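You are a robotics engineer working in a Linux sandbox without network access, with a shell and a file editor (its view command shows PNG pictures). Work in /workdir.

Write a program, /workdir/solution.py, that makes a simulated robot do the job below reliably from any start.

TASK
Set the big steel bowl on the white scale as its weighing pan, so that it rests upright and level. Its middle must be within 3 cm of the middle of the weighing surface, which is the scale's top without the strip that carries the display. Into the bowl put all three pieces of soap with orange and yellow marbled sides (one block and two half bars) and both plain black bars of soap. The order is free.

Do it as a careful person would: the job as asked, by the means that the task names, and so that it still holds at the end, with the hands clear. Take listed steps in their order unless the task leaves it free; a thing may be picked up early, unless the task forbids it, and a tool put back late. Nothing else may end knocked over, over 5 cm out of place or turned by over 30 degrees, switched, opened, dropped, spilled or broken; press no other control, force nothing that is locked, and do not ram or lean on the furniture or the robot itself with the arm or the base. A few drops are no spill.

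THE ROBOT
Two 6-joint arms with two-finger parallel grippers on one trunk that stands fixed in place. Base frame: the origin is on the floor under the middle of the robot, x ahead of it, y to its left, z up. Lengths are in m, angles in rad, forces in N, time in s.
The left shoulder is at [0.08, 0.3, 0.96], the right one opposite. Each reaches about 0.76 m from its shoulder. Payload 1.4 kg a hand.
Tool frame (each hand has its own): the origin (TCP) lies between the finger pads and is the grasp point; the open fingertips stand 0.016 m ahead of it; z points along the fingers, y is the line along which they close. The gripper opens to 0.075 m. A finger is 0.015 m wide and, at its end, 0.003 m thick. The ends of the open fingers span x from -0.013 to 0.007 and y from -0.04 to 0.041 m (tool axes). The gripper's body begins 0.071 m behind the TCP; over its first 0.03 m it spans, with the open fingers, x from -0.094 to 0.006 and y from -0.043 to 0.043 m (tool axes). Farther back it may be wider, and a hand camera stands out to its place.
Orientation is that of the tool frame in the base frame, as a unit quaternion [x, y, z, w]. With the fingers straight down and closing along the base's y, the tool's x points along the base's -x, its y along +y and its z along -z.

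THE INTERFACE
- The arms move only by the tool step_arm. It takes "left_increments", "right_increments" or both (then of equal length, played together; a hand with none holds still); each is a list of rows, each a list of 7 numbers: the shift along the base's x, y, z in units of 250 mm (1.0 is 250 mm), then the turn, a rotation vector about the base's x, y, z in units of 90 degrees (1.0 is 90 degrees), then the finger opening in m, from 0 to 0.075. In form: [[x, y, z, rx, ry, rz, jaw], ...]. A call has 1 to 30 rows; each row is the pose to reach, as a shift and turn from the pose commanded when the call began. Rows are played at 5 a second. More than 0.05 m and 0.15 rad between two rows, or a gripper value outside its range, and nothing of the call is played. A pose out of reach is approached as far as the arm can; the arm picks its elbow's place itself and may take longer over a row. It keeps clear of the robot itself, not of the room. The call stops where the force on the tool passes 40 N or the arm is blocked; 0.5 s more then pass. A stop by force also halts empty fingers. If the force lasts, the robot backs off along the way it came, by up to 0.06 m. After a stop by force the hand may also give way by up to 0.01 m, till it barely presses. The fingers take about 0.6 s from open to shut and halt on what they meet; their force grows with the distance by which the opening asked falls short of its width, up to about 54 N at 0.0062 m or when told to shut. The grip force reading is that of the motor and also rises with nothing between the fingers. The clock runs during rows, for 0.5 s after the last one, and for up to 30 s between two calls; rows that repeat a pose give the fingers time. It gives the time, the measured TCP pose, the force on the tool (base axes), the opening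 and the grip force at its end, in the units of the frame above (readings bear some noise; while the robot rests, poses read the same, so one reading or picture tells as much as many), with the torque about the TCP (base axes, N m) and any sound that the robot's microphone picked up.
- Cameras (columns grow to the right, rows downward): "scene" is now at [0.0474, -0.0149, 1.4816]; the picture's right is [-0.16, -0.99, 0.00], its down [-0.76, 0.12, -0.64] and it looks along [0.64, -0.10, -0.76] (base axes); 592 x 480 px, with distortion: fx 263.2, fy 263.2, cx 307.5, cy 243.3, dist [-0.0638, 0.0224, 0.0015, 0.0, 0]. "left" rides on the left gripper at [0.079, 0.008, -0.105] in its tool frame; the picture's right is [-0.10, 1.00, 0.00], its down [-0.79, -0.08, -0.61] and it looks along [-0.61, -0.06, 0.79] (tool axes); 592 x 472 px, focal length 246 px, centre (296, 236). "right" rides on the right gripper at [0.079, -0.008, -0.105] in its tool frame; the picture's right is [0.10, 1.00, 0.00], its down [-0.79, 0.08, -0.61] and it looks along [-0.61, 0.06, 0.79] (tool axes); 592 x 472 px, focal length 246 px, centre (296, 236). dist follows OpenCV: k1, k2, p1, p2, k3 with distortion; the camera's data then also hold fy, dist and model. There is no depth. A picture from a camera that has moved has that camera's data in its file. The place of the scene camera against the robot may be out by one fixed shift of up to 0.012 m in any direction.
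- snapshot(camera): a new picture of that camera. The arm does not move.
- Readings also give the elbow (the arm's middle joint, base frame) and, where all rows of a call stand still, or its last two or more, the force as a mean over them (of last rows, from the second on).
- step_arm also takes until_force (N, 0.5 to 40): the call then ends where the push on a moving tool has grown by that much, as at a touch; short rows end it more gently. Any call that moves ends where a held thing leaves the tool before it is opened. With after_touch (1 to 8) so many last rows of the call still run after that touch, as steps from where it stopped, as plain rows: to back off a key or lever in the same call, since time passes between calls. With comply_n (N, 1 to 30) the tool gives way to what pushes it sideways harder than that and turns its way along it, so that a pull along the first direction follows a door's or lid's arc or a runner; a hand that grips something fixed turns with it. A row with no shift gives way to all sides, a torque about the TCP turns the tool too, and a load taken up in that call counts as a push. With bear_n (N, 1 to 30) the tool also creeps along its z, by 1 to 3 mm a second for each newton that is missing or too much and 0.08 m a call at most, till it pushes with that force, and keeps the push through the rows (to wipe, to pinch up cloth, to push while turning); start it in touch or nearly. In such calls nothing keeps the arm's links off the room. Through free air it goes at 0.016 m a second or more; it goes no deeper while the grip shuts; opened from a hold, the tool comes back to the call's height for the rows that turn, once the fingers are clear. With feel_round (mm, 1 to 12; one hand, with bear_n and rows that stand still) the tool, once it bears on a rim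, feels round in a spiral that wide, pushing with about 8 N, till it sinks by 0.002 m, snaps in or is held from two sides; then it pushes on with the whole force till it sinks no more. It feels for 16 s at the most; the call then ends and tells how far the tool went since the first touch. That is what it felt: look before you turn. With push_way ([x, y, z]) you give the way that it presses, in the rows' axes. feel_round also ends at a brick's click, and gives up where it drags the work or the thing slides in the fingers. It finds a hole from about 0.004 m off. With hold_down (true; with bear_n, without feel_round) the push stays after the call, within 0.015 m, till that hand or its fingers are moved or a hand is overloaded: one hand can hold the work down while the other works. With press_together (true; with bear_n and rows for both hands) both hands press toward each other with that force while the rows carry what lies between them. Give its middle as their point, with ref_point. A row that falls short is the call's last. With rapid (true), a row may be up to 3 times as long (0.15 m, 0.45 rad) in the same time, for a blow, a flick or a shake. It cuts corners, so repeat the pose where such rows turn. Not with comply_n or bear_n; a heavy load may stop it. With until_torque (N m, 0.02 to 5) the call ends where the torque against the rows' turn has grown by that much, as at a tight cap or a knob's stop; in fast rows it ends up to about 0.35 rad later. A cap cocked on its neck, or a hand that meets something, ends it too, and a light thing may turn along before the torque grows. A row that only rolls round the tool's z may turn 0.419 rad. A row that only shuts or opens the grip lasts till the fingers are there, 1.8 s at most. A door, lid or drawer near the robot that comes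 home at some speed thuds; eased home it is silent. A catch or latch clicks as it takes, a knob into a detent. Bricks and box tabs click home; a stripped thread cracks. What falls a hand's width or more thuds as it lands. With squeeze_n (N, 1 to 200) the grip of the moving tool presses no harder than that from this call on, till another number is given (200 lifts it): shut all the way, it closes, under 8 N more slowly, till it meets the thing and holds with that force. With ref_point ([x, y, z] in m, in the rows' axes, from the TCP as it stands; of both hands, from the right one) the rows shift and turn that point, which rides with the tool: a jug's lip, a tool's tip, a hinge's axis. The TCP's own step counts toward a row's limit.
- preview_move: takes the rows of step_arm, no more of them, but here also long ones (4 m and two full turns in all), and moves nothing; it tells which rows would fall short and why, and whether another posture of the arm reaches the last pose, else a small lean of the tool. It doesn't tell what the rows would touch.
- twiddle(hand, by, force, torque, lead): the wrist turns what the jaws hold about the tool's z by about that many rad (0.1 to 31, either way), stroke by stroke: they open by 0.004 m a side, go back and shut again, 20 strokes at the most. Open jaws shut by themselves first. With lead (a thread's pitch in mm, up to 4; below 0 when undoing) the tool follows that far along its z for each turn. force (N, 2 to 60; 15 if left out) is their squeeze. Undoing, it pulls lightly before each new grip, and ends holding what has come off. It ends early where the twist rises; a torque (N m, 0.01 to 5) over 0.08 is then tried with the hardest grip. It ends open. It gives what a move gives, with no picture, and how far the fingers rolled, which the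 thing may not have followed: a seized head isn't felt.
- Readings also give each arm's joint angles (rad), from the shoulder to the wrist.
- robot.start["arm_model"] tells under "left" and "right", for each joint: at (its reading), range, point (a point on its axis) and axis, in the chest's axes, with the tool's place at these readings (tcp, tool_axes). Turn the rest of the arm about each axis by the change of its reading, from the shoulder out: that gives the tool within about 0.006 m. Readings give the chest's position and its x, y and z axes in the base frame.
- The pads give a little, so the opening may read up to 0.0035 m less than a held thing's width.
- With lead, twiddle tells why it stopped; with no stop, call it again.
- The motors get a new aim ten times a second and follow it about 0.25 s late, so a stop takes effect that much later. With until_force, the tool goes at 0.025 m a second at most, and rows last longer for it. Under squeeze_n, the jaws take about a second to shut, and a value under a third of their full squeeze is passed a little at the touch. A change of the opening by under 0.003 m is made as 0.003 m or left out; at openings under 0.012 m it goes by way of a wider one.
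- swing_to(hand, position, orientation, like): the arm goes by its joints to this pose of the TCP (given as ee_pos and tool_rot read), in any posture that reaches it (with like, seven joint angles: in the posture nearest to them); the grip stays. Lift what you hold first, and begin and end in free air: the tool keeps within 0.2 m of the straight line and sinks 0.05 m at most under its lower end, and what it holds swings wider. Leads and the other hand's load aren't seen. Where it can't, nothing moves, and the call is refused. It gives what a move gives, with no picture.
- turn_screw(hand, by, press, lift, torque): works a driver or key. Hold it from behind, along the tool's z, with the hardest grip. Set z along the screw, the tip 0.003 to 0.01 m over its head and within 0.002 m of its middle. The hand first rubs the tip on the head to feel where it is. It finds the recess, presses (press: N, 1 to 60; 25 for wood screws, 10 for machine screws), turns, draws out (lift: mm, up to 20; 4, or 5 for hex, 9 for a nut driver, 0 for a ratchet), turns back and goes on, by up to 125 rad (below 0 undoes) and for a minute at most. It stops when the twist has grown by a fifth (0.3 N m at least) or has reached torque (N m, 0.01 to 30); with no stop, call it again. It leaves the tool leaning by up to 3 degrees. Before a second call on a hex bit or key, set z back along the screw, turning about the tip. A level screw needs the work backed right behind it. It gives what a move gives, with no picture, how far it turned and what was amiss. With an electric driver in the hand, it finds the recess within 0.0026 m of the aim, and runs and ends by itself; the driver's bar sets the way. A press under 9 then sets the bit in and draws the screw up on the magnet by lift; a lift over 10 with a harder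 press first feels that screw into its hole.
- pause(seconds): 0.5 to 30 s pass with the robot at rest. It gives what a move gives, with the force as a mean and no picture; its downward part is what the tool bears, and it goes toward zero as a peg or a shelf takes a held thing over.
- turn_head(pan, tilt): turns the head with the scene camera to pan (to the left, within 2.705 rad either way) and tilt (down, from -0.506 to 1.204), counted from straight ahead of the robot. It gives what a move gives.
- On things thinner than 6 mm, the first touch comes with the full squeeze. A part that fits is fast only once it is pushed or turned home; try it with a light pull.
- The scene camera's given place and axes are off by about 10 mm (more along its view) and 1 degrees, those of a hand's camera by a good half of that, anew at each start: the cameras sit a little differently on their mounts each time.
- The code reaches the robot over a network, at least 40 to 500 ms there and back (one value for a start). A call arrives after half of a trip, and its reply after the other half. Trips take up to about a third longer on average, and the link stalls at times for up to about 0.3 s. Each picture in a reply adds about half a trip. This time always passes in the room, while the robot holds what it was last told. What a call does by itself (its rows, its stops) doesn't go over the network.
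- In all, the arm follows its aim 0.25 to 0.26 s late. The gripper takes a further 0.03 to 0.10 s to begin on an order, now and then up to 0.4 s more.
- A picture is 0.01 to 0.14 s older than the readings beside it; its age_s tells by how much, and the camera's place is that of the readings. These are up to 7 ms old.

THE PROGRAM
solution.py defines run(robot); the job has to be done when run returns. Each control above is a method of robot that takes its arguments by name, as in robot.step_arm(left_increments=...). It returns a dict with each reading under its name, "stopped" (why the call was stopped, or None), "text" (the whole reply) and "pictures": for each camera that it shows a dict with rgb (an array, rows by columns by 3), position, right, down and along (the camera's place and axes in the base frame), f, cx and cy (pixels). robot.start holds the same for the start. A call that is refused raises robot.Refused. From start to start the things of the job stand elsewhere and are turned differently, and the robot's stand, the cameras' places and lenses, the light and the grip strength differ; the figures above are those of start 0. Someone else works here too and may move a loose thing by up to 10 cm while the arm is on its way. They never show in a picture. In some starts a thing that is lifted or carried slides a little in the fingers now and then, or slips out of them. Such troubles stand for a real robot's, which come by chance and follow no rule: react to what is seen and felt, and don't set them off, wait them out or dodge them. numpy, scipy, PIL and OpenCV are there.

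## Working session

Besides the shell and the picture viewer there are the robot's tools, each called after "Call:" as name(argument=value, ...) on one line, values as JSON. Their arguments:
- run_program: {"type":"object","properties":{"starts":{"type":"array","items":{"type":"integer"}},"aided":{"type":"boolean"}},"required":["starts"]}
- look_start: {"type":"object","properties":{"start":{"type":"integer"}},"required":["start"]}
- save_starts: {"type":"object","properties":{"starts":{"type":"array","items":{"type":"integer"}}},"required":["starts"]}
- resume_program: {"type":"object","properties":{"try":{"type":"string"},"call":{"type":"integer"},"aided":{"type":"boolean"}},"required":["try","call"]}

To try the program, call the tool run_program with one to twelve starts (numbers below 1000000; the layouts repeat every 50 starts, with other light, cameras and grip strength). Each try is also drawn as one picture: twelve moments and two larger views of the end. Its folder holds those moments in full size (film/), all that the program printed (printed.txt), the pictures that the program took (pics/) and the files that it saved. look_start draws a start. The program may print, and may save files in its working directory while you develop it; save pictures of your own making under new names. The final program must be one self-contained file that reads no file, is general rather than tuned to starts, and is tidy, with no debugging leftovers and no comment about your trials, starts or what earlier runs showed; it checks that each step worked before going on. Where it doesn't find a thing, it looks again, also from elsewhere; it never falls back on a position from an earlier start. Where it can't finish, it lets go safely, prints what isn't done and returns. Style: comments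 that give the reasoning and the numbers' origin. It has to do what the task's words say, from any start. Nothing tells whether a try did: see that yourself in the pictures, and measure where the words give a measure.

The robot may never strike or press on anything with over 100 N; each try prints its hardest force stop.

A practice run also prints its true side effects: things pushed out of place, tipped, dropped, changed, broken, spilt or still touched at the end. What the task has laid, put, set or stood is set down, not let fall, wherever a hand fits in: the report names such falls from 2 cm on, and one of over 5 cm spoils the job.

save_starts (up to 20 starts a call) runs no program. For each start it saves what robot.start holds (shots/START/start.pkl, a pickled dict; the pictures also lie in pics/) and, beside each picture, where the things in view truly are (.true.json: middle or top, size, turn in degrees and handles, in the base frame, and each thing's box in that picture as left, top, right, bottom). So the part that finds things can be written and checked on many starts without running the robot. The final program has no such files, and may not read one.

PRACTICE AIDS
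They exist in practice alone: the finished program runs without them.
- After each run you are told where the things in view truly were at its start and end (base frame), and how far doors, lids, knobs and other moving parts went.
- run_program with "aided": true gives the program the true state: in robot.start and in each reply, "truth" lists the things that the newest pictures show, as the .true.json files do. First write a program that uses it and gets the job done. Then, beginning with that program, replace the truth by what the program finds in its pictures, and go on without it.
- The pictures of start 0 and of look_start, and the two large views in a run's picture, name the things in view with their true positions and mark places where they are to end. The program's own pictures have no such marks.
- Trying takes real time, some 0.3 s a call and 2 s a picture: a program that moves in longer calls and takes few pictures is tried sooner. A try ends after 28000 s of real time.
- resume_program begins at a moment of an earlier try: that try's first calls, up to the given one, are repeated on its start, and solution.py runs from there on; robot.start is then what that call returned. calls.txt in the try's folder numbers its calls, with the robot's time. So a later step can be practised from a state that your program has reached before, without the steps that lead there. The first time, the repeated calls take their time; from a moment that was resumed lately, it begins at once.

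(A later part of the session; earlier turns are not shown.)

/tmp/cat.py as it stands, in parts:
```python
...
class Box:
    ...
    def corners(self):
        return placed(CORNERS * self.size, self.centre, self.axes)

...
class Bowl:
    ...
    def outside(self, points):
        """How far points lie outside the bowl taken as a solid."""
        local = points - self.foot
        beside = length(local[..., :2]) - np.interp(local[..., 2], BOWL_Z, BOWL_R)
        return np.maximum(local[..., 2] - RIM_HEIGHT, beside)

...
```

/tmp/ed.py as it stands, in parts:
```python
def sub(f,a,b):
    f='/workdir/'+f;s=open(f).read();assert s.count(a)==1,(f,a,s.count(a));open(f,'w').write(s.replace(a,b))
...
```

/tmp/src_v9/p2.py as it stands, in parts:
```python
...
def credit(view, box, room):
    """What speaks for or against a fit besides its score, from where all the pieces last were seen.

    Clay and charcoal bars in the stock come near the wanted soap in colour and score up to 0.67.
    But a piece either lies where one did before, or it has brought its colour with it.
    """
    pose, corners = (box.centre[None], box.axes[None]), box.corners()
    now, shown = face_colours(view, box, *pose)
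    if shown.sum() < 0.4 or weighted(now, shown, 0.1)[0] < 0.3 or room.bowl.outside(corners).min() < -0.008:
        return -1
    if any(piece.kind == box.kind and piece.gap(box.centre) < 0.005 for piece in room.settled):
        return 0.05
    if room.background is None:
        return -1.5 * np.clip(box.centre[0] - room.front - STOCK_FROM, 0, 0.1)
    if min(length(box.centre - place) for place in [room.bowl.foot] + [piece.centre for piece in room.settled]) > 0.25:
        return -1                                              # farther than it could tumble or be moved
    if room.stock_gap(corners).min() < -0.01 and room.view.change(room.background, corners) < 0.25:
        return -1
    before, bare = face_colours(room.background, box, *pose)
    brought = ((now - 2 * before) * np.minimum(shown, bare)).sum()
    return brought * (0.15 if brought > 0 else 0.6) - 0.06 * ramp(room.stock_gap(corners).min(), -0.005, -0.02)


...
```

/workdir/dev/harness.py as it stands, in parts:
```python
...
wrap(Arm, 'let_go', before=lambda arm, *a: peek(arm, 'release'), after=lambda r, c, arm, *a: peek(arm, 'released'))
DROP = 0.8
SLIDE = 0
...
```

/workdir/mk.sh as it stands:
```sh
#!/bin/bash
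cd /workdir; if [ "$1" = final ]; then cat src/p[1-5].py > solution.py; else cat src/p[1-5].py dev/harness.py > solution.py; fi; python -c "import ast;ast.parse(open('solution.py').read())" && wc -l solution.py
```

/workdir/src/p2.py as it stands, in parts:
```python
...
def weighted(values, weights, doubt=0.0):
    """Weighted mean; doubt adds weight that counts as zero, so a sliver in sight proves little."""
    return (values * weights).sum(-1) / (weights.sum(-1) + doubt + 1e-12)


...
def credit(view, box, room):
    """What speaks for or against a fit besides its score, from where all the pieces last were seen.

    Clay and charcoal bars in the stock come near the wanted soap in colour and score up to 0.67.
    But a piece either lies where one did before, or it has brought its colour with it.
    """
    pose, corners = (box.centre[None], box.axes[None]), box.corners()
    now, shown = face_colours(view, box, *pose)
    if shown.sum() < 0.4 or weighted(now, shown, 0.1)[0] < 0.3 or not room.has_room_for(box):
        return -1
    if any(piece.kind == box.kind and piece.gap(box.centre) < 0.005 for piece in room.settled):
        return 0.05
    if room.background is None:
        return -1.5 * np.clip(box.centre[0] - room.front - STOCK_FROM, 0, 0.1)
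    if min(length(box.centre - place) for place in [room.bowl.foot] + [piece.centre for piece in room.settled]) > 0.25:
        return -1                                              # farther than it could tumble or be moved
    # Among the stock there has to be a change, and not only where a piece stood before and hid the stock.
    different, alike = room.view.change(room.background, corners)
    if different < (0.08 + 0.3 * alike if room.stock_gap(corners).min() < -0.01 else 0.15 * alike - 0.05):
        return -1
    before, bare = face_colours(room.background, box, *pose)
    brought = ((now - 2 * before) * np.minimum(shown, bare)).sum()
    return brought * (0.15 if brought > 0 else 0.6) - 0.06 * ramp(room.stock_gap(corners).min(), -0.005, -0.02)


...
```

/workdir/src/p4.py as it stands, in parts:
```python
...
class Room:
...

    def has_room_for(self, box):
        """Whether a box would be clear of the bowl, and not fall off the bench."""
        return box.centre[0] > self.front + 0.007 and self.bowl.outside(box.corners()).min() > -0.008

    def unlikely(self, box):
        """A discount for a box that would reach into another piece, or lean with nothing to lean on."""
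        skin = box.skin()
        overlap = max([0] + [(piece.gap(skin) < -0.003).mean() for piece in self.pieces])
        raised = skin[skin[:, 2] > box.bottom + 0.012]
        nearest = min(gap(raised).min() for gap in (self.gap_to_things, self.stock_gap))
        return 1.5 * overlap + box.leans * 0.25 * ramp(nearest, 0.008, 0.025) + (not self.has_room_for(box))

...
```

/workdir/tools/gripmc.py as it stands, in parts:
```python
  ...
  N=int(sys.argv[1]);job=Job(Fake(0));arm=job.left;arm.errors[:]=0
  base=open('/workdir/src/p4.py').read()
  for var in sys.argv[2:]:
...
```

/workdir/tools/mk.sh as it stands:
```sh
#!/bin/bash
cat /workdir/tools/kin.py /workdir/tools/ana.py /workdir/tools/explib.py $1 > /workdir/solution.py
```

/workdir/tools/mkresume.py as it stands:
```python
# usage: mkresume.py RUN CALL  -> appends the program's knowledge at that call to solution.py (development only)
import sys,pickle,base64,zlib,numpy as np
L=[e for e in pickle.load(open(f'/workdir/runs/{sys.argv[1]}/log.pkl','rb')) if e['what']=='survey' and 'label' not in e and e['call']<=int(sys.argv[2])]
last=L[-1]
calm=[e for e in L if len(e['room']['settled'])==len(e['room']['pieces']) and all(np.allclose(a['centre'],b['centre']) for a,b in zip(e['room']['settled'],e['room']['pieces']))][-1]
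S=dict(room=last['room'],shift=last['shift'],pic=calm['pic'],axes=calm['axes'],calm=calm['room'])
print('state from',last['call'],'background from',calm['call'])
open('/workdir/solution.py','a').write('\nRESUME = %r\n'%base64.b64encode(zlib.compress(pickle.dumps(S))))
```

```bash
cd /workdir; cat src/p5.py; sed -n 120,170p dev/harness.py
```

```text
# ------------------------------------------------------------------------------------- job

HEAD_POSES = ((0, 0.9), (0.3, 0.8), (-0.3, 0.8), (0, 1.1))     # pan and tilt


class Job:
    """The steps of the job. Each begins with a look and raises Setback where a check fails."""

    def __init__(self, robot):
        self.robot = robot
        self.arms = self.left, self.right = Arm(robot, 'left'), Arm(robot, 'right')
        self.room = Room()
        self.camera_turn = None                                # how the head camera is turned on its mount
        self.camera_shift = np.zeros(3)                        # and how it is shifted along its view
        self.carried = None                                    # the arm and kind of a piece taken since the last survey
        self.aside = 0                                         # how far the bowl is to stand out of a piece's way
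        self.setbacks = 0                                      # since the last step that worked
        self.failures = []                                     # where it has reached in vain since the last lay

    @property
    def missing(self):
        """How many pieces of each kind are not in the bowl yet."""
        return WANTED - Counter(piece.kind for piece in self.room.pile)

    @staticmethod
    def parking(arm):
        """Beside the bench's work area and out of the head camera's view."""
        return vector(0.25, 0.5 * arm.side, 1.1), hand_axes(0.7 * arm.side, 0.6)

    def park(self):
        for arm in self.arms:
            if length(arm.pose[0] - self.parking(arm)[0]) < 0.07:
                continue
            if self.room.bowl is None:                         # the hands begin low before the bench, and rise first
                x, y, _ = arm.reading[0]
                arm.play([(vector(x - 0.04, y, 1.02), hand_axes(0, 0.3)),
                          (vector(x - 0.03, y, 1.12), hand_axes(0, 0.7)), self.parking(arm)])
                continue
            if self.setbacks:
                arm.back_out()
            arm.travel(*self.parking(arm), self.room)
            if self.setbacks:                                  # it may have learnt from a wrong fit
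                arm.forget()

    # ---------------------------------------------------------------------------- looking

    def judged(self, view, piece=None):
        """Judge colours against the bare strip; close up, against the part that shares a piece's light."""
        room = self.room
        points = bench_grid(room.front + 0.02, 0.06, 0.008 if piece else 0.02)
        if piece:
            covered = np.any([view.outline(thing.corners(), 8) for thing in room.pieces + [room.scale]], 0)
            bare = view.at(view.seen * ~covered, view.pixels(points[None]))[0]
            points = points[np.argsort(piece.gap(points) - bare)[:80]]
        view.judge_colours(points)
        return view

    def look_at(self, arm, piece):
        """A close view of a piece, with the other pieces masked where they are in front of it."""
        view = self.judged(arm.look(), piece)
        return view.without([other for other in self.room.pieces if other.top > piece.centre[2]
                             and other.gap(view.position) < piece.gap(view.position)])

    def head_view(self, pan, tilt):
        self.robot.turn_head(pan=pan, tilt=tilt)
        view = View(self.robot.snapshot(camera='scene')['pictures']['scene'])
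        if self.camera_turn is None:                           # about a degree
            self.camera_turn = rotation(view.squaring_turn(np.full(3, 0.02)) @ view.axes)
        view.position, view.axes = view.position + self.camera_shift, view.axes @ self.camera_turn
        return view

    def locate_scale(self, view, shift=0.0):
        """Find the bench's edge and the scale, with the camera shifted so. Tells whether they show."""
        room = self.room
        view.position, self.camera_shift = view.position + shift, self.camera_shift + shift
        room.front = find_front(view) or room.front
        scale = room.front and find_scale(self.judged(view), room.front)
        room.scale = scale or room.scale
        return bool(scale)

    def find_station(self, view):
        """Find the scale and the bowl, and at first the camera's error. Tells whether both show."""
        room, first = self.room, self.room.bowl is None
        if not room.scale and not self.locate_scale(view):
            return False
        if first and not self.locate_scale(view, range_error(view, room)):
            return False
        bowl = find_bowl(self.judged(view), room)
        if not bowl:
            return False
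        if first and not self.locate_scale(view, range_error(view, room, bowl)):
            return False
        uncovered = length(bowl.foot - room.pan) > 0.15
        if uncovered and refine_scale(view, room.scale)[1] < 0.5 and not self.locate_scale(view):
            return False
        room.put_bowl(refine_bowl(view, room, bowl, 0.008)[0] if first else bowl)
        return True

    def count_in(self, view, earlier):
        """Add the piece last carried to the pile, if it has come to lie in the bowl."""
        room, (arm, kind), self.carried = self.room, self.carried, None
        x, y, z = arm.parted.mean(0)
        # One more piece changes 5 % of the bowl's mouth, unless the near wall hides it; grain changes none.
        shows = view.change(earlier, room.bowl.rim + 0.11 * FLAT_CIRCLE)[0] > 0.015
        well_inside = length((x, y) - room.bowl.foot[:2]) < 0.09
        if room.bowl.outside(vector(x, y, min(z, room.bowl.rim[2]))) > 0.015 or not (shows or well_inside):
            return
        # If it doesn't show or has slipped, it may have bounced out again and be on the bench.
        if shows and not self.setbacks or len(find_pieces(view, room, self.missing)) < sum(self.missing.values()):
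            room.pile.append(resting_guess(kind, arm.parted, arm.held_width, room))

    def survey(self):
        """Look over the bench with the hands out of the way, turning the head till everything shows."""
        self.park()
        room, sightings = self.room, []
        for pose in HEAD_POSES:
            view = self.head_view(*pose)
            if not sightings:
                if not self.find_station(view):
                    continue
                room.view, earlier = view, room.view
            self.judged(view)
            if self.carried:
                self.count_in(view, earlier)
            pieces = find_pieces(view, room, self.missing)
            sightings.append(pieces)
            if len(pieces) == sum(self.missing.values()):
                if not self.setbacks and not any(map(room.strayed, pieces)):
                    room.settled, room.background = copy.deepcopy(pieces), room.view.without(pieces)
                break
        if not sightings:
            raise Setback('the scale and the bowl are not in sight')
        room.pieces = max(sightings, key=len)

    def scout(self):
        """Look along the bench with the hands' cameras for soap that is hidden from the head."""
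        room = self.room
        for arm, stations in ((self.left, (0.55, 0.3, 0.1)), (self.right, (-0.5, -0.3, -0.1))):
            for y in stations:
                arm.travel(vector(room.front - 0.02, y, 1.1), hand_axes(0, 0.45), room)
                view = self.judged(arm.look())
                view.hide(room.bowl.skin(), 8)
                room.pieces = room.pieces or find_pieces(view, room, self.missing)
            self.park()
            if room.pieces:
                return
        raise Setback('no more of the soap is in sight')

    def accept(self, arm, name, fits, shift, vague, confirmed=False):
        """A thing shows shifted, so the hand is off by the opposite. But one that shows well away from
        its place may have been moved, so that is believed only where the place has been confirmed."""
        expected = 0.005 + 2.7 * arm.doubt[:2].max()
        if not fits or length(shift) > (0.055 if confirmed else expected + 0.004 * self.setbacks):
            raise Setback('the %s is not where it was seen' % name)
        if length(shift[:2]) > expected:                       # which can't be the arm's doing
            arm.covariance[9:11, 9:11] += np.outer(shift[:2], shift[:2])
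        arm.learn(arm.slopes[:3], -shift, 0.001 ** 2 * np.eye(3) + np.outer(vague, vague))

    def sight_bowl(self, arm):
        """Set the arm's errors from the bowl's rim. Gives how far off the hand was."""
        view, bowl = arm.look(), self.room.bowl
        score, _, shift = arm.locate(
            bowl.rim, lambda centres, turns, blur: rim_score(view, centres, turns @ bowl.axes, blur))
        # The rim scores 0.33 to 0.56, and less where a load hides its near side.
        self.accept(arm, 'bowl', score > (0.22 if arm.holding else 0.27), shift, 0.01 * (bowl.rim - view.position),
                    confirmed=self.setbacks or arm.holding)
        return length(shift)

    def sight_piece(self, arm, piece, first=False):
        """Set the arm's errors and the piece's pose from a close view. Gives the turn that it has made."""
        view, room, fits = self.look_at(arm, piece), self.room, []
        for way, discount in other_ways(piece, room) if first else [(piece, 0)]:
            below = 0 if room.strayed(way) else way.bottom - BENCH
            score, turn, shift = arm.locate(way.centre, lambda centres, turns, blur: stack_score(
                view, way, below, centres, turns @ way.axes, blur), way.leans)
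            fits.append((score - discount, score, Box(piece.kind, way.centre, turn @ way.axes, way.size), shift))
        _, score, found, shift = max(fits, key=lambda fit: fit[0])
        # Close up, a piece scores about 0.8, and the block seen on its slanted end 0.45.
        self.accept(arm, piece.kind, score > 0.4, shift, 0.045 * (found.centre - view.position))
        turn = found.axes @ piece.axes.T
        piece.centre, piece.axes, piece.size = found.centre, found.axes, found.size
        return turn

    def study(self, arm, piece):
        """Find how a piece lies that may have fallen. One view can't tell a small near face from a
        large far one, so the hand looks from two sides, and from other ones after each setback."""
        views, aside = [], (0, 0, 0.4, -0.4)[self.setbacks % 4]
        for heading in (aside + 0.6, aside - 0.6):
            arm.travel(*plan_look(arm, self.room, piece, heading), self.room)
            views.append(self.look_at(arm, piece))
        found, score, shift = fit_fallen(views, piece, self.room)
        self.accept(arm, piece.kind, score > 0.45, shift, 0.03 * (found.centre - views[-1].position), confirmed=True)
        piece.centre, piece.axes, piece.size = found.centre, found.axes, found.size

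    # --------------------------------------------------------------------------- the bowl

    def bowl_goal(self):
        """The pan's middle. If that is at the end of the left arm's reach, up to 14 mm nearer."""
        far = length((self.room.pan - shoulder(1))[:2])
        return Bowl(self.room.pan - (np.clip(0.3 * (far - 0.62), 0, 0.014), self.aside, 0))

    def bowl_is_set(self, aside=0):
        """Within 23 mm of its place: 3 cm are allowed, and the pictures may be 5 mm out.
        The empty bowl has to do 4 mm better, as the soap may yet nudge it by that much."""
        room = self.room
        allowed = 0.023 if room.pile else 0.019
        return bool(room.scale and room.bowl) and length(room.bowl.foot - room.pan + (0, aside, 0)) < allowed

    def set_bowl(self):
        arm, room = self.right, self.room
        arm.change_target()
        take, put, tilt = plan_carry(arm, room.bowl, self.bowl_goal())
        grip = rim_grip(room.bowl, take, tilt)
        arm.set_opening(OPEN)
        arm.travel(*grip.pose(0.08), room)
        for _ in range(3):
            arm.move(*grip.pose(0.08))
            if self.sight_bowl(arm) < 0.005:
                break
        arm.approach(*grip.pose(0.04))
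        arm.approach(*grip.pose())
        arm.take(room.bowl.skin(), grip.width)
        arm.lift(*grip.pose(up=room.pan[2] - room.bowl.foot[2] + 0.03))
        grip = rim_grip(self.bowl_goal(), put, tilt)
        for tries_left in (2, 1, 0):
            # Over the wall the fingers read about 14 mm. At much less, the bowl has slid 2 cm to its lip.
            clear = 0.025 if arm.width > 0.01 else 0.05
            arm.move(*grip.pose(up=clear), 0.015, 0.003)
            # The bowl's weight alone is worth 11 mm of lag. Relieved of it, the arm springs forward.
            arm.feel(-UP, clear + 0.02, 0.012)
            arm.move(*grip.pose(up=arm.pose[0][2] - grip.position[2]), 0.008)
            # Now that its height is known, the head camera can tell where the bowl is.
            room.put_bowl(self.bowl_goal())
            self.find_station(self.head_view(*HEAD_POSES[0]))
            miss = (self.bowl_goal().foot - room.bowl.foot) * (1, 1, 0)
            if length(miss) < 0.006 or not tries_left:
                break
            arm.move(*grip.pose(up=clear), 0.015, 0.01)
            grip.position += miss
        # That camera sees the bowl in a hand whose reading is good to 5 mm, which shows its own error.
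        for each in self.arms:
            each.head_error = (rim_grip(room.bowl, put, tilt).position - arm.reading[0])[:2], 0.005
        self.left.forget()
        arm.let_go()
        arm.play([(arm.aim[0] + 0.09 * grip.back, arm.aim[1])], 0.015)

    # --------------------------------------------------------------------------- the soap

    def choose(self):
        """The next piece, with the arm and the grip for it.

        The kinds go in order: the block, which would fall farthest if it toppled, needs the empty
        bowl, and the flat black bars lie best on top. But a piece that can't be gripped freely
        waits, as does one that has failed twice or thrice: taking the others may clear the way. So too
        a leaning piece may come to lie flat. One that has strayed and is level may lie on its like.
        """
        room, ways = self.room, []

        def rank(piece):
            return list(WANTED).index(piece.kind), piece.leans, not room.strayed(piece), -piece.top

        for piece in sorted(room.pieces, key=rank):
            failures = sum(length(piece.centre - failed) < 0.02 for failed in self.failures)
            for arm in [self.left] if piece.centre[1] > room.bowl.foot[1] + 0.1 else self.arms:
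                arm.change_target()
                grip = plan_transfer(arm, room, piece)
                ways.append((grip.cost + 0.02 * failures ** 2, piece, arm, grip))
            if min(way[0] for way in ways) < CRAMPED:
                break
        return min(ways, key=lambda way: way[0])[1:]

    def check_overhang(self, piece, grip):
        """Have the bowl set aside for a piece that has fallen under its rim; 5 cm leave it firmly on the scale."""
        place = piece.centre - self.room.bowl.foot
        if grip.cost > CRAMPED and length(place) < 0.17 and place[1] > 0 and not self.aside:
            self.aside = 0.05
            raise Setback('the bowl hangs over the %s' % piece.kind)

    def pick(self, arm, piece, grip):
        room = self.room
        self.check_overhang(piece, grip)
        arm.set_opening(OPEN)
        fallen, seen = self.setbacks or room.strayed(piece), copy.copy(piece)
        if fallen:
            self.study(arm, piece)
        else:                                                  # from higher up, as the arm may come to rest 2 cm off
            arm.travel(*arm.eased(*grip.pose(STAND_OFF, 0.025)), room)
            turn = self.sight_piece(arm, piece, first=True)
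            grip.turn(piece.centre, turn)
        if (fallen or length(piece.corners() - seen.corners()).max() > 0.004
                or min(arm.slack(*grip.pose(away)) for away in (0, STAND_OFF)) < 0.004):
            grip = plan_transfer(arm, room, piece)
            self.check_overhang(piece, grip)
            arm.travel(*arm.eased(*grip.pose(STAND_OFF, 0.025)), room)
            grip.turn(piece.centre, self.sight_piece(arm, piece))
        arm.move(*grip.pose(STAND_OFF), tolerance=0.004)
        grip.turn(piece.centre, self.sight_piece(arm, piece))
        arm.opening = grip.opening
        for _ in range(3):
            arm.approach(*grip.pose(NEAR))
            grip.turn(piece.centre, self.sight_piece(arm, piece))
            if abs((grip.pose(NEAR)[0] - arm.pose[0]) @ grip.axes[:, 1]) < 0.004:
                break
        arm.approach(*grip.pose(NEAR / 2))
        arm.approach(*grip.pose())
        arm.take(piece.skin(), grip.width)
        room.pieces.remove(piece)
        self.carried = arm, piece.kind
        arm.lift(*plan_lift(arm, room, grip))

    def lay(self, arm):
        room = self.room
        arm.change_target()
        lay = plan_lay(arm, room, arm.load, arm.held_width)
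        lowest = placed(arm.load, *lay.pose())[:, 2].min()
        above = arm.eased(*lay.pose((room.bowl.foot[2] + RIM_HEIGHT + 0.02 - lowest) / lay.back[2]))
        arm.travel(*above, room)
        for _ in range(2):
            arm.move(*above, tolerance=0.004)
            if self.sight_bowl(arm) < 0.006:
                break
        # The last part of the way in is played straight on, so that no joint reverses before the feeling.
        arm.move(*lay.pose(FEEL_FROM + 0.015))
        arm.play([(arm.aim[0] - 0.015 * lay.back, arm.aim[1])], 0.01)
        pressed = arm.feel(-lay.back, (arm.pose[0] - lay.position) @ lay.back + room_below(room, lay, arm.load))
        arm.let_go(pressed * lay.back)
        arm.move(*lay.pose(FEEL_FROM), 0.01, 0.02)
        arm.move(*above, 0.015, 0.02)

    def transfer(self):
        if not self.room.pieces:
            self.scout()
        piece, arm, grip = self.choose()
        self.failures.append(piece.centre)
        self.pick(arm, piece, grip)
        self.lay(arm)
        self.failures, self.aside = [], 0

    def undone(self):
        """What is left to do, in words."""
        left = ['%d x %s not known to be in the bowl' % (count, kind) for kind, count in self.missing.items()]
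        return left if self.bowl_is_set() else ['the bowl not in the middle of the scale'] + left

    def step(self):
        """Look, and do the next thing. Tells whether there was nothing left to do."""
        self.survey()
        if not self.bowl_is_set(self.aside):
            self.set_bowl()
        elif self.missing:
            self.transfer()
        else:
            return True
        self.setbacks = 0
        return False

    def give_up(self):
        """Leave the bowl in its place, if it was set aside, and the hands clear."""
        if self.aside:
            self.aside = 0
            self.survey()
            self.set_bowl()
        self.park()


def run(robot):
    job = Job(robot)
    for _ in range(30):                                        # seven rounds do it if nothing goes wrong
        try:
            if job.step():
                print('The bowl stands on the scale with all five pieces of soap in it.')
                return
        except (Setback, robot.Refused) as setback:
            print('Looking again, because %s.' % setback)
            job.setbacks += 1
            if job.setbacks > 7:
                break
    try:
        job.give_up()
    except (Setback, robot.Refused) as setback:
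        print('It could not even clear up, because %s.' % setback)
    print('Not done: %s.' % '; '.join(job.undone()))
            _play0(arm, poses[:max(1, int(len(poses) * d))] if len(poses) > 1 else [(arm.aim[0] + (.7 + .3 * d) * (poses[0][0] - arm.aim[0]), arm.aim[1])], *a, **k)
            P('DROP at', mm(placed(arm.load, *arm.pose).mean(0) - ST['job'].room.pan * (1, 1, 0)))
            arm.opening = arm.width + 0.01; _play0(arm, [arm.aim], hold=4); arm.opening = 0; _play0(arm, [arm.aim], hold=4)
            return
    return _play0(arm, poses, *a, **k)
Arm.play = _dropplay
def _arm_drop(r, c, arm, *a):
    ST.pop('drop', 0)
    if arm.name == 'left' and not ST['job'].setbacks and _rng.random() < DROP: ST['drop'] = _rng.random() + (_rng.random() < .8)
wrap(Arm, 'take', after=_arm_drop)
wrap(None, 'plan_lift', after=lambda r, c, arm, room, grip: P('   lift', mm(r[0] - grip.position), 'from edge', mm((r[0] + r[1] @ arm.load.mean(0))[0] - room.front)))
_step = Job.step
def step(j):
    ST['job'] = j
    try: return _step(j)
    except Exception as e:
        P('SETBACK', e, [f.name for f in _tb.extract_tb(e.__traceback__) if f.name not in ('g', 'step')], [mm(a.pose[0]).tolist() for a in j.arms]); ST.pop('trace', 0); ST['lay'] = 0; raise
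Job.step = step
_run = run
def run(robot):
    global PEEK
    PEEK = bool(robot.start.get('truth')); t0 = _time.process_time()
    spy = Spy(robot)
    if RESUME is not None:
        r = robot.step_arm(left_increments=[[0] * 6 + [OPEN]] * 5, right_increments=[[0] * 6 + [OPEN]] * 5)
        spy.start = dict(r, pictures={c: robot.snapshot(camera=c)['pictures'][c] for c in ('left', 'right')}); PEEK = True
        import base64, zlib
        S = pickle.loads(zlib.decompress(base64.b64decode(RESUME)))
        def unflat(o):
            if isinstance(o, dict) and '_c' in o:
                r = object.__new__(globals()[o['_c']]); r.__dict__.update({k: unflat(v) for k, v in o.items() if k != '_c'}); return r
            return [unflat(x) for x in o] if isinstance(o, list) else o
        def fill(r, c, j, robot):
            j.room = unflat(S['room']); j.camera_shift = S['shift']; j.setbacks = 1
            v = View(S['pic']); v.axes, v.position = S['axes'], v.position + S['shift']; j.judged(v)
            j.room.background = v.without(j.room.settled)
        wrap(Job, '__init__', after=fill)
    try: _run(spy)
    finally:
        P('END cpu %.0f' % (_time.process_time() - t0))
        for e in LOG:
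            for k in ('room', 'piece'):
                if e.get(k) is not None: e[k] = flat(e[k])
        pickle.dump(LOG, open('log.pkl', 'wb')); pickle.dump((MOVES, PLAYS), open('moves.pkl', 'wb'))
def flat(o):
    if isinstance(o, (Room, Box, Bowl)): return {'_c': type(o).__name__, **{k: flat(v) for k, v in o.__dict__.items()}}
    return [flat(x) for x in o] if isinstance(o, list) else o
```

```bash
cd /workdir; cat /tmp/ed.py; python - <<'E'
exec(open('/tmp/ed.py').read())
sub('src/p2.py', "weighted(now, shown, 0.1)[0] < 0.3 or not room.has_room_for(box):", "weighted(now, shown, 0.1)[0] < 0.3 or room.bowl.outside(corners).min() < -0.008:")
sub('src/p4.py', '''    def has_room_for(self, box):
        """Whether a box would be clear of the bowl, and not fall off the bench."""
        return box.centre[0] > self.front + 0.007 and self.bowl.outside(box.corners()).min() > -0.008

    def unlikely(self, box):
        """A discount for a box that would reach into another piece, or lean with nothing to lean on."""
        skin = box.skin()
''', '''    def unlikely(self, box):
        """A discount for a box that would reach into another thing, lean on nothing, or fall off the bench."""
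        skin = box.skin()
        if box.centre[0] < self.front + 0.007 or self.bowl.outside(skin).min() < -0.008:
            return 1
''')
sub('src/p4.py', " + (not self.has_room_for(box))", "")
E
sed -i 's/^DROP = 0.8/DROP = 0/' dev/harness.py; ./mk.sh; python tools/mkresume.py 036_start110 272; ls; ls runs 2>/dev/null | tail -5
```

```text
def sub(f,a,b):
    f='/workdir/'+f;s=open(f).read();assert s.count(a)==1,(f,a,s.count(a));open(f,'w').write(s.replace(a,b))
def between(f,a,b,new):
    f='/workdir/'+f;s=open(f).read();assert s.count(a)==1,(f,a,s.count(a));i=s.index(a);j=s.index(b,i) if b else len(s);open(f,'w').write(s[:i]+new+s[j:])
1892 solution.py
state from 246 background from 246
dev
exp
mk.sh
pics
runs
shots
solution.py
src
start0
tools
view
035_start106
036_start107
036_start108
036_start109
036_start110
```

Call:
resume_program(try="036_start110", call=272, aided=true)

```text
start 110: the program ran to its end; ended at 847 s after 153 calls; force stops 0; side effects: marbled soap half bar was let fall 3 cm into its place; tar soap bar was let fall 2 cm into its place; picture: runs/037_start110/film.png
truly, at the start (base frame, m): steel mixing bowl middle [0.68, -0.497, 0.922], turned -86.0 degrees; kitchen scale pan top [0.612, -0.13, 0.878], turned 90.0 degrees; marbled soap half bar middle [0.546, 0.16, 0.916], turned -90.0 degrees; marbled soap half bar middle [0.545, 0.159, 0.879], turned -90.0 degrees; marbled soap bar middle [0.545, 0.328, 0.904], turned -137.0 degrees; tar soap bar middle [0.59, 0.017, 0.9], turned -90.0 degrees; tar soap bar middle [0.586, 0.011, 0.873], turned -90.0 degrees; clay soap bar middle [0.608, 0.314, 0.893], turned -90.0 degrees; clay soap bar middle [0.63, 0.314, 0.893], turned -90.0 degrees; plain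 soap bar middle [0.627, 0.191, 0.873], turned -90.0 degrees; plain soap bar middle [0.627, 0.19, 0.9], turned -90.0 degrees; rose soap bar middle [0.652, 0.315, 0.893], turned -90.0 degrees; plain soap bar middle [0.629, 0.173, 0.929], turned -90.0 degrees; rose soap bar middle [0.672, 0.314, 0.892], turned -90.0 degrees; rose soap bar middle [0.695, 0.314, 0.892], turned -90.0 degrees; sage soap bar middle [0.695, 0.21, 0.893], turned -90.0 degrees
truly, at the end (base frame, m): steel mixing bowl middle [0.604, -0.123, 0.94], turned -43.0 degrees; marbled soap half bar middle [0.624, -0.13, 0.929], turned -28.0 degrees; marbled soap bar middle [0.605, -0.124, 0.898], turned 94.0 degrees; tar soap bar middle [0.566, -0.099, 0.944], turned -32.0 degrees; tar soap bar middle [0.565, -0.076, 0.968], turned -42.0 degrees; clay soap bar middle [0.608, 0.314, 0.893], turned -90.0 degrees; clay soap bar middle [0.63, 0.314, 0.893], turned -90.0 degrees
truly, parts that move: press ram slides from 0 (shut) to 38 (open) mm: -0 at the start, -0 to -0 on the way, -0 at the end; press lever turns from 0 (shut) to 90 (open) degrees: -0 at the start, -0 to -0 on the way, -0 at the end; kitchen scale tare button slides from 0 (shut) to 2 (open) mm: -0 at the start, -0 to -0 on the way, -0 at the end
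Looking again, because the black bar is not where it was seen.
Looking again, because the black bar is not where it was seen.
Looking again, because the black bar is not where it was seen.
The bowl stands on the scale with all five pieces of soap in it.
```

```bash
cd /workdir; cat tools/dbg.sh; cut -c1-220 runs/037_start110/debug.txt | head -70
```

```text
#!/bin/bash
# usage: dbg.sh RUNGLOB [regex]
for d in /workdir/runs/$1; do echo "== ${d##*/}"; grep -E "${2:-.}" $d/debug.txt | sed -E 's/\|[0-9]+\]/]/; s/ +/ /g; s/\[ /[/g; s/, /,/g' | cut -c1-${3:-200}; done
[2|498] SURVEY pan [ 584 -125  878] yaw -0.3 front -114 pile 3 bowl [-4  8  0] lack[-22,131,874]89/27 lack[-4,232,874]117/27
[2|498]    truth steb[604,-123,940](-43,0) marh[616,-78,910](-166,61) marh[602,-118,929](-29,90) marb[603,-122,898](93,90) tarr[591,93,889](-71,18) tarr[586,11,873](-90,0)
[2|498] GRIP black bar rel [ 0 27 13] p[563  33 886] head -78 tilt 49 bank 3 w 58 75 at [-22 131 874] 89 0.0 back [-0.149  0.454  0.879] cost 0.136
[3|518] LOOK 0.6 p[-48  83  57] head 34 tilt 22 bank 0 [-96 -50 163]
[6|526] LOOK -0.6 p[-39  36  57] head -44 tilt 63 bank 0 [  0 -71 176]
[8|533] STUDY 0.76 [-22 135 874] abs [562   9 874] size [88 58 27] yaw 90 tilt 0.0 shift [25 -2 -1] true [('tar soap bar', [586, 11, 873], -90.0, 0)]
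[8|533] GRIP black bar rel [ 0 25 12] p[562  34 885] head -79 tilt 48 bank 3 w 58 75 at [-22 135 874] 90 0.0 back [-0.132  0.404  0.905] cost 0.132
[10|545]    piece 0.60[-2 -1 -6]0 err [-26   4 -13] [1.4 4.8 1.5]
[14|548]    piece 0.39[ 0 -3  0]-1 err [-26   5 -13] [1.4 4.9 1.8]
[14|548] SETBACK the black bar is not where it was seen ['transfer', 'pick', 'sight_piece', 'accept'] [[554, 59, 939], [274, -500, 1110]]
[19|560] SURVEY pile 3 bowl [-4  8  0] lack[-22,131,874]89/27 lack[-4,232,874]117/27
[19|560]    truth steb[604,-123,940](-43,0) marh[616,-78,910](-166,61) marh[602,-118,929](-29,90) marb[603,-122,898](93,90) tarr[591,93,889](-71,18) tarr[586,11,873](-90,0)
[19|560] GRIP black bar rel [ 0 26 12] p[563  32 885] head -78 tilt 50 bank 3 w 58 75 at [-22 131 874] 89 0.0 back [-0.14   0.436  0.889] cost 0.135
[20|578] LOOK 1.0 p[-51  81  55] head 39 tilt 24 bank 0 [-96 -50 157]
[23|586] LOOK -0.2 p[-43  37  56] head -41 tilt 63 bank 0 [ -1 -70 180]
[25|592] STUDY 0.76 [-22 134 874] abs [562   9 874] size [88 58 27] yaw 89 tilt 0.0 shift [25 -4 -1] true [('tar soap bar', [586, 11, 873], -90.0, 0)]
[25|592] GRIP black bar rel [ 0 24 12] p[562  33 886] head -79 tilt 49 bank 3 w 58 75 at [-22 134 874] 89 0.0 back [-0.129  0.398  0.908] cost 0.132
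[27|604]    piece 0.59[-2  4 -5]0 err [-25   3 -13] [1.5 5.  1.6]
[30|607]    piece 0.41[-1  1  1]0 err [-25   3 -13] [1.6 5.1 1.5]
[33|610]    piece 0.30[ 3  2 17]6 err [-25   3 -13] [1.8 4.9 1.4]
[33|610] SETBACK the black bar is not where it was seen ['transfer', 'pick', 'sight_piece', 'accept'] [[558, 46, 918], [274, -500, 1110]]
[38|622] SURVEY pile 3 bowl [-4  8  0] lack[-22,131,874]89/27 lack[-4,232,874]117/27
[38|622]    truth steb[604,-123,940](-43,0) marh[616,-78,910](-166,61) marh[602,-118,929](-29,90) marb[603,-122,898](93,90) tarr[591,93,889](-72,18) tarr[586,11,873](-90,0)
[38|622] GRIP black bar rel [ 0 25 12] p[563  32 885] head -78 tilt 49 bank 3 w 58 75 at [-22 131 874] 89 0.0 back [-0.138  0.432  0.891] cost 0.134
[38|622] GRIP black bar rel [  6 -12  13] p[586  95 886] head -72 tilt 31 bank 8 w 58 75 at [ -4 232 874] 117 0.0 back [-0.168  0.056  0.984] cost 0.215
[39|642] LOOK 0.2 p[-38  77  86] head 11 tilt 25 bank 0 [-83 -65 198]
[42|650] LOOK -1.0 p[-40  35  58] head -53 tilt 62 bank 0 [  9 -71 176]
[44|656] STUDY 0.72 [-22 134 874] abs [562   9 874] size [88 58 27] yaw 90 tilt 0.0 shift [25 -5  0] true [('tar soap bar', [586, 11, 873], -90.0, 0)]
[44|656] GRIP black bar rel [ 0 25 11] p[562  34 885] head -79 tilt 48 bank 3 w 58 75 at [-22 134 874] 90 0.0 back [-0.126  0.393  0.911] cost 0.132
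[46|668]    piece 0.60[-3  5 -5]0 err [-26   1 -12] [1.7 4.7 1.6]
[49|670]    piece 0.35[0 0 1]0 err [-26   2 -12] [1.7 4.8 1.8]
[49|670] SETBACK the black bar is not where it was seen ['transfer', 'pick', 'sight_piece', 'accept'] [[554, 58, 935], [274, -500, 1110]]
[54|682] SURVEY pile 3 bowl [-4  8  0] lack[-22,131,874]89/27 lack[-4,232,874]117/27
[54|682]    truth steb[604,-123,940](-43,0) marh[616,-78,910](-166,61) marh[602,-118,929](-29,90) marb[603,-122,898](93,90) tarr[591,93,889](-72,18) tarr[586,11,873](-90,0)
[54|682] GRIP black bar rel [ 0 25 12] p[563  31 885] head -78 tilt 49 bank 3 w 58 75 at [-22 131 874] 89 0.0 back [-0.137  0.431  0.892] cost 0.133
[54|682] GRIP black bar rel [  7 -13  13] p[587  95 886] head -71 tilt 32 bank 8 w 58 75 at [ -4 232 874] 117 0.0 back [-0.162  0.06   0.985] cost 0.213
[55|705] LOOK 0.6 p[-30  -4  66] head 34 tilt 39 bank 0 [-15 -61 177]
[57|712] LOOK -0.6 p[-13   7 113] head -34 tilt 32 bank 0 [  -1 -105  188]
[59|717] STUDY 0.77 [-19 227 889] abs [565 102 889] size [88 58 27] yaw 115 tilt 18.4 shift [20 -9 -3] true [('tar soap bar', [591, 93, 889], -72.0, 18)]
[59|717] GRIP black bar rel [ 11 -20  17] p[576  82 906] head -75 tilt 39 bank 9 w 58 75 at [-19 227 889] 115 18.4 back [-0.171  0.067  0.983] cost 0.195
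[61|731]    piece 0.82[ 1  2 -1]-8/21 err [-27  11 -16] [1.4 4.8 1.5]
[63|733]    piece 0.67[ 0 -7 -6]1/21 err [-27  13 -14] [1.5 5.  1.5]
[67|737]    piece 0.68[-2 -9 -4]2/21 err [-24  17 -12] [1.5 4.7 1.6]
[70|739]    piece 0.71[ 3 -2  0]1/19 err [-25  18 -13] [1.5 4.8 1.4]
[75|745]    took 61
[76|745]    peek took ('tar', [597, 93, 890], -81.0, 21)
[76|745]    lift [-20   0  40] from edge 75
[79|749] LAY p[-21  23 112] head -31 tilt 65 bank 1 mid [-37  23  81] back [-0.154  0.092  0.984] cost 0.088
[82|756]    bowl 0.49[-2  1  4]0 err [-13  11 -24] [2.3 4.  1.4]
[91|765]    feel 13 lags 2 3 5 9 12 13 16 side [1 1 0] above plan 29 range 21
[92|765]    peek release ('tar', [-41, 32, 109], -30.0, 48) believed [-41  26 109] bowl ([604, -123, 940], -43.0, 0)
[94|767]    peek released ('tar', [-40, 24, 66], -32.0, 44)
[96|768]    move miss [ 2  0 -9] lead [ 1 -2 -5] slack 41
[101|779] SURVEY pile 4 bowl [-4  8  0] lack[-21,142,874]89/27
[101|779] GRIP black bar rel [ 0 22  9] p[563  39 883] head -78 tilt 47 bank 4 w 58 75 at [-21 142 874] 89 0.0 back [-0.128  0.3    0.945] cost 0.144
[105|793]    piece 0.90[ 2 -6 -9]1 0.44[-13  -1  -6]1 err [-22  11 -14] [1.7 5.  1.6]
[108|796]    piece 0.89[ 2 -8 -2]0 err [-23  14 -15] [1.8 5.2 1.7]
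[112|800]    piece 0.85[ 0 -4 -3]0 err [-23  16 -13] [1.8 5.1 2.1]
[116|805]    took 58
[117|805]    peek took ('tar', [591, 13, 874], -79.0, 1)
[117|805]    lift [ 0 40 40] from edge 92
[119|808]    move miss [ 3 -1  5] lead [ 6 -3 20] slack 34
[119|808] LAY p[-29  42 119] head -45 tilt 50 bank -0 mid [-18  24 111] back [-0.398  0.398  0.826] cost 0.112
[122|817]    move miss [0 0 5] lead [ 2 -4 17] slack 12
[123|817]    bowl 0.46[2 3 2]1 err [-19  13 -20] [2.4 4.3 2. ]
[141|832]    feel 9 lags 1 0 1 4 1 1 5 5 2 2 5 7 8 10 side [ 8 -2  5] above plan -2 range 60
[142|832]    peek release ('tar', [-7, 27, 116], -47.0, 7) believed [ -8  19 116] bowl ([604, -123, 940], -43.0, 0)
[144|834]    peek released ('tar', [-39, 47, 90], -42.0, 34)
[145|836]    move miss [ 0  2 -5] lead [0 0 6] slack 12
[150|846] SURVEY pile 5 bowl [-4  8  0] 
```

```bash
cd /workdir; ./mk.sh; grep -n "^DROP\|^RESUME\|^SLIDE" solution.py
```

```text
1892 solution.py
1833:DROP = 0
1834:SLIDE = 0
1838:RESUME = None
```

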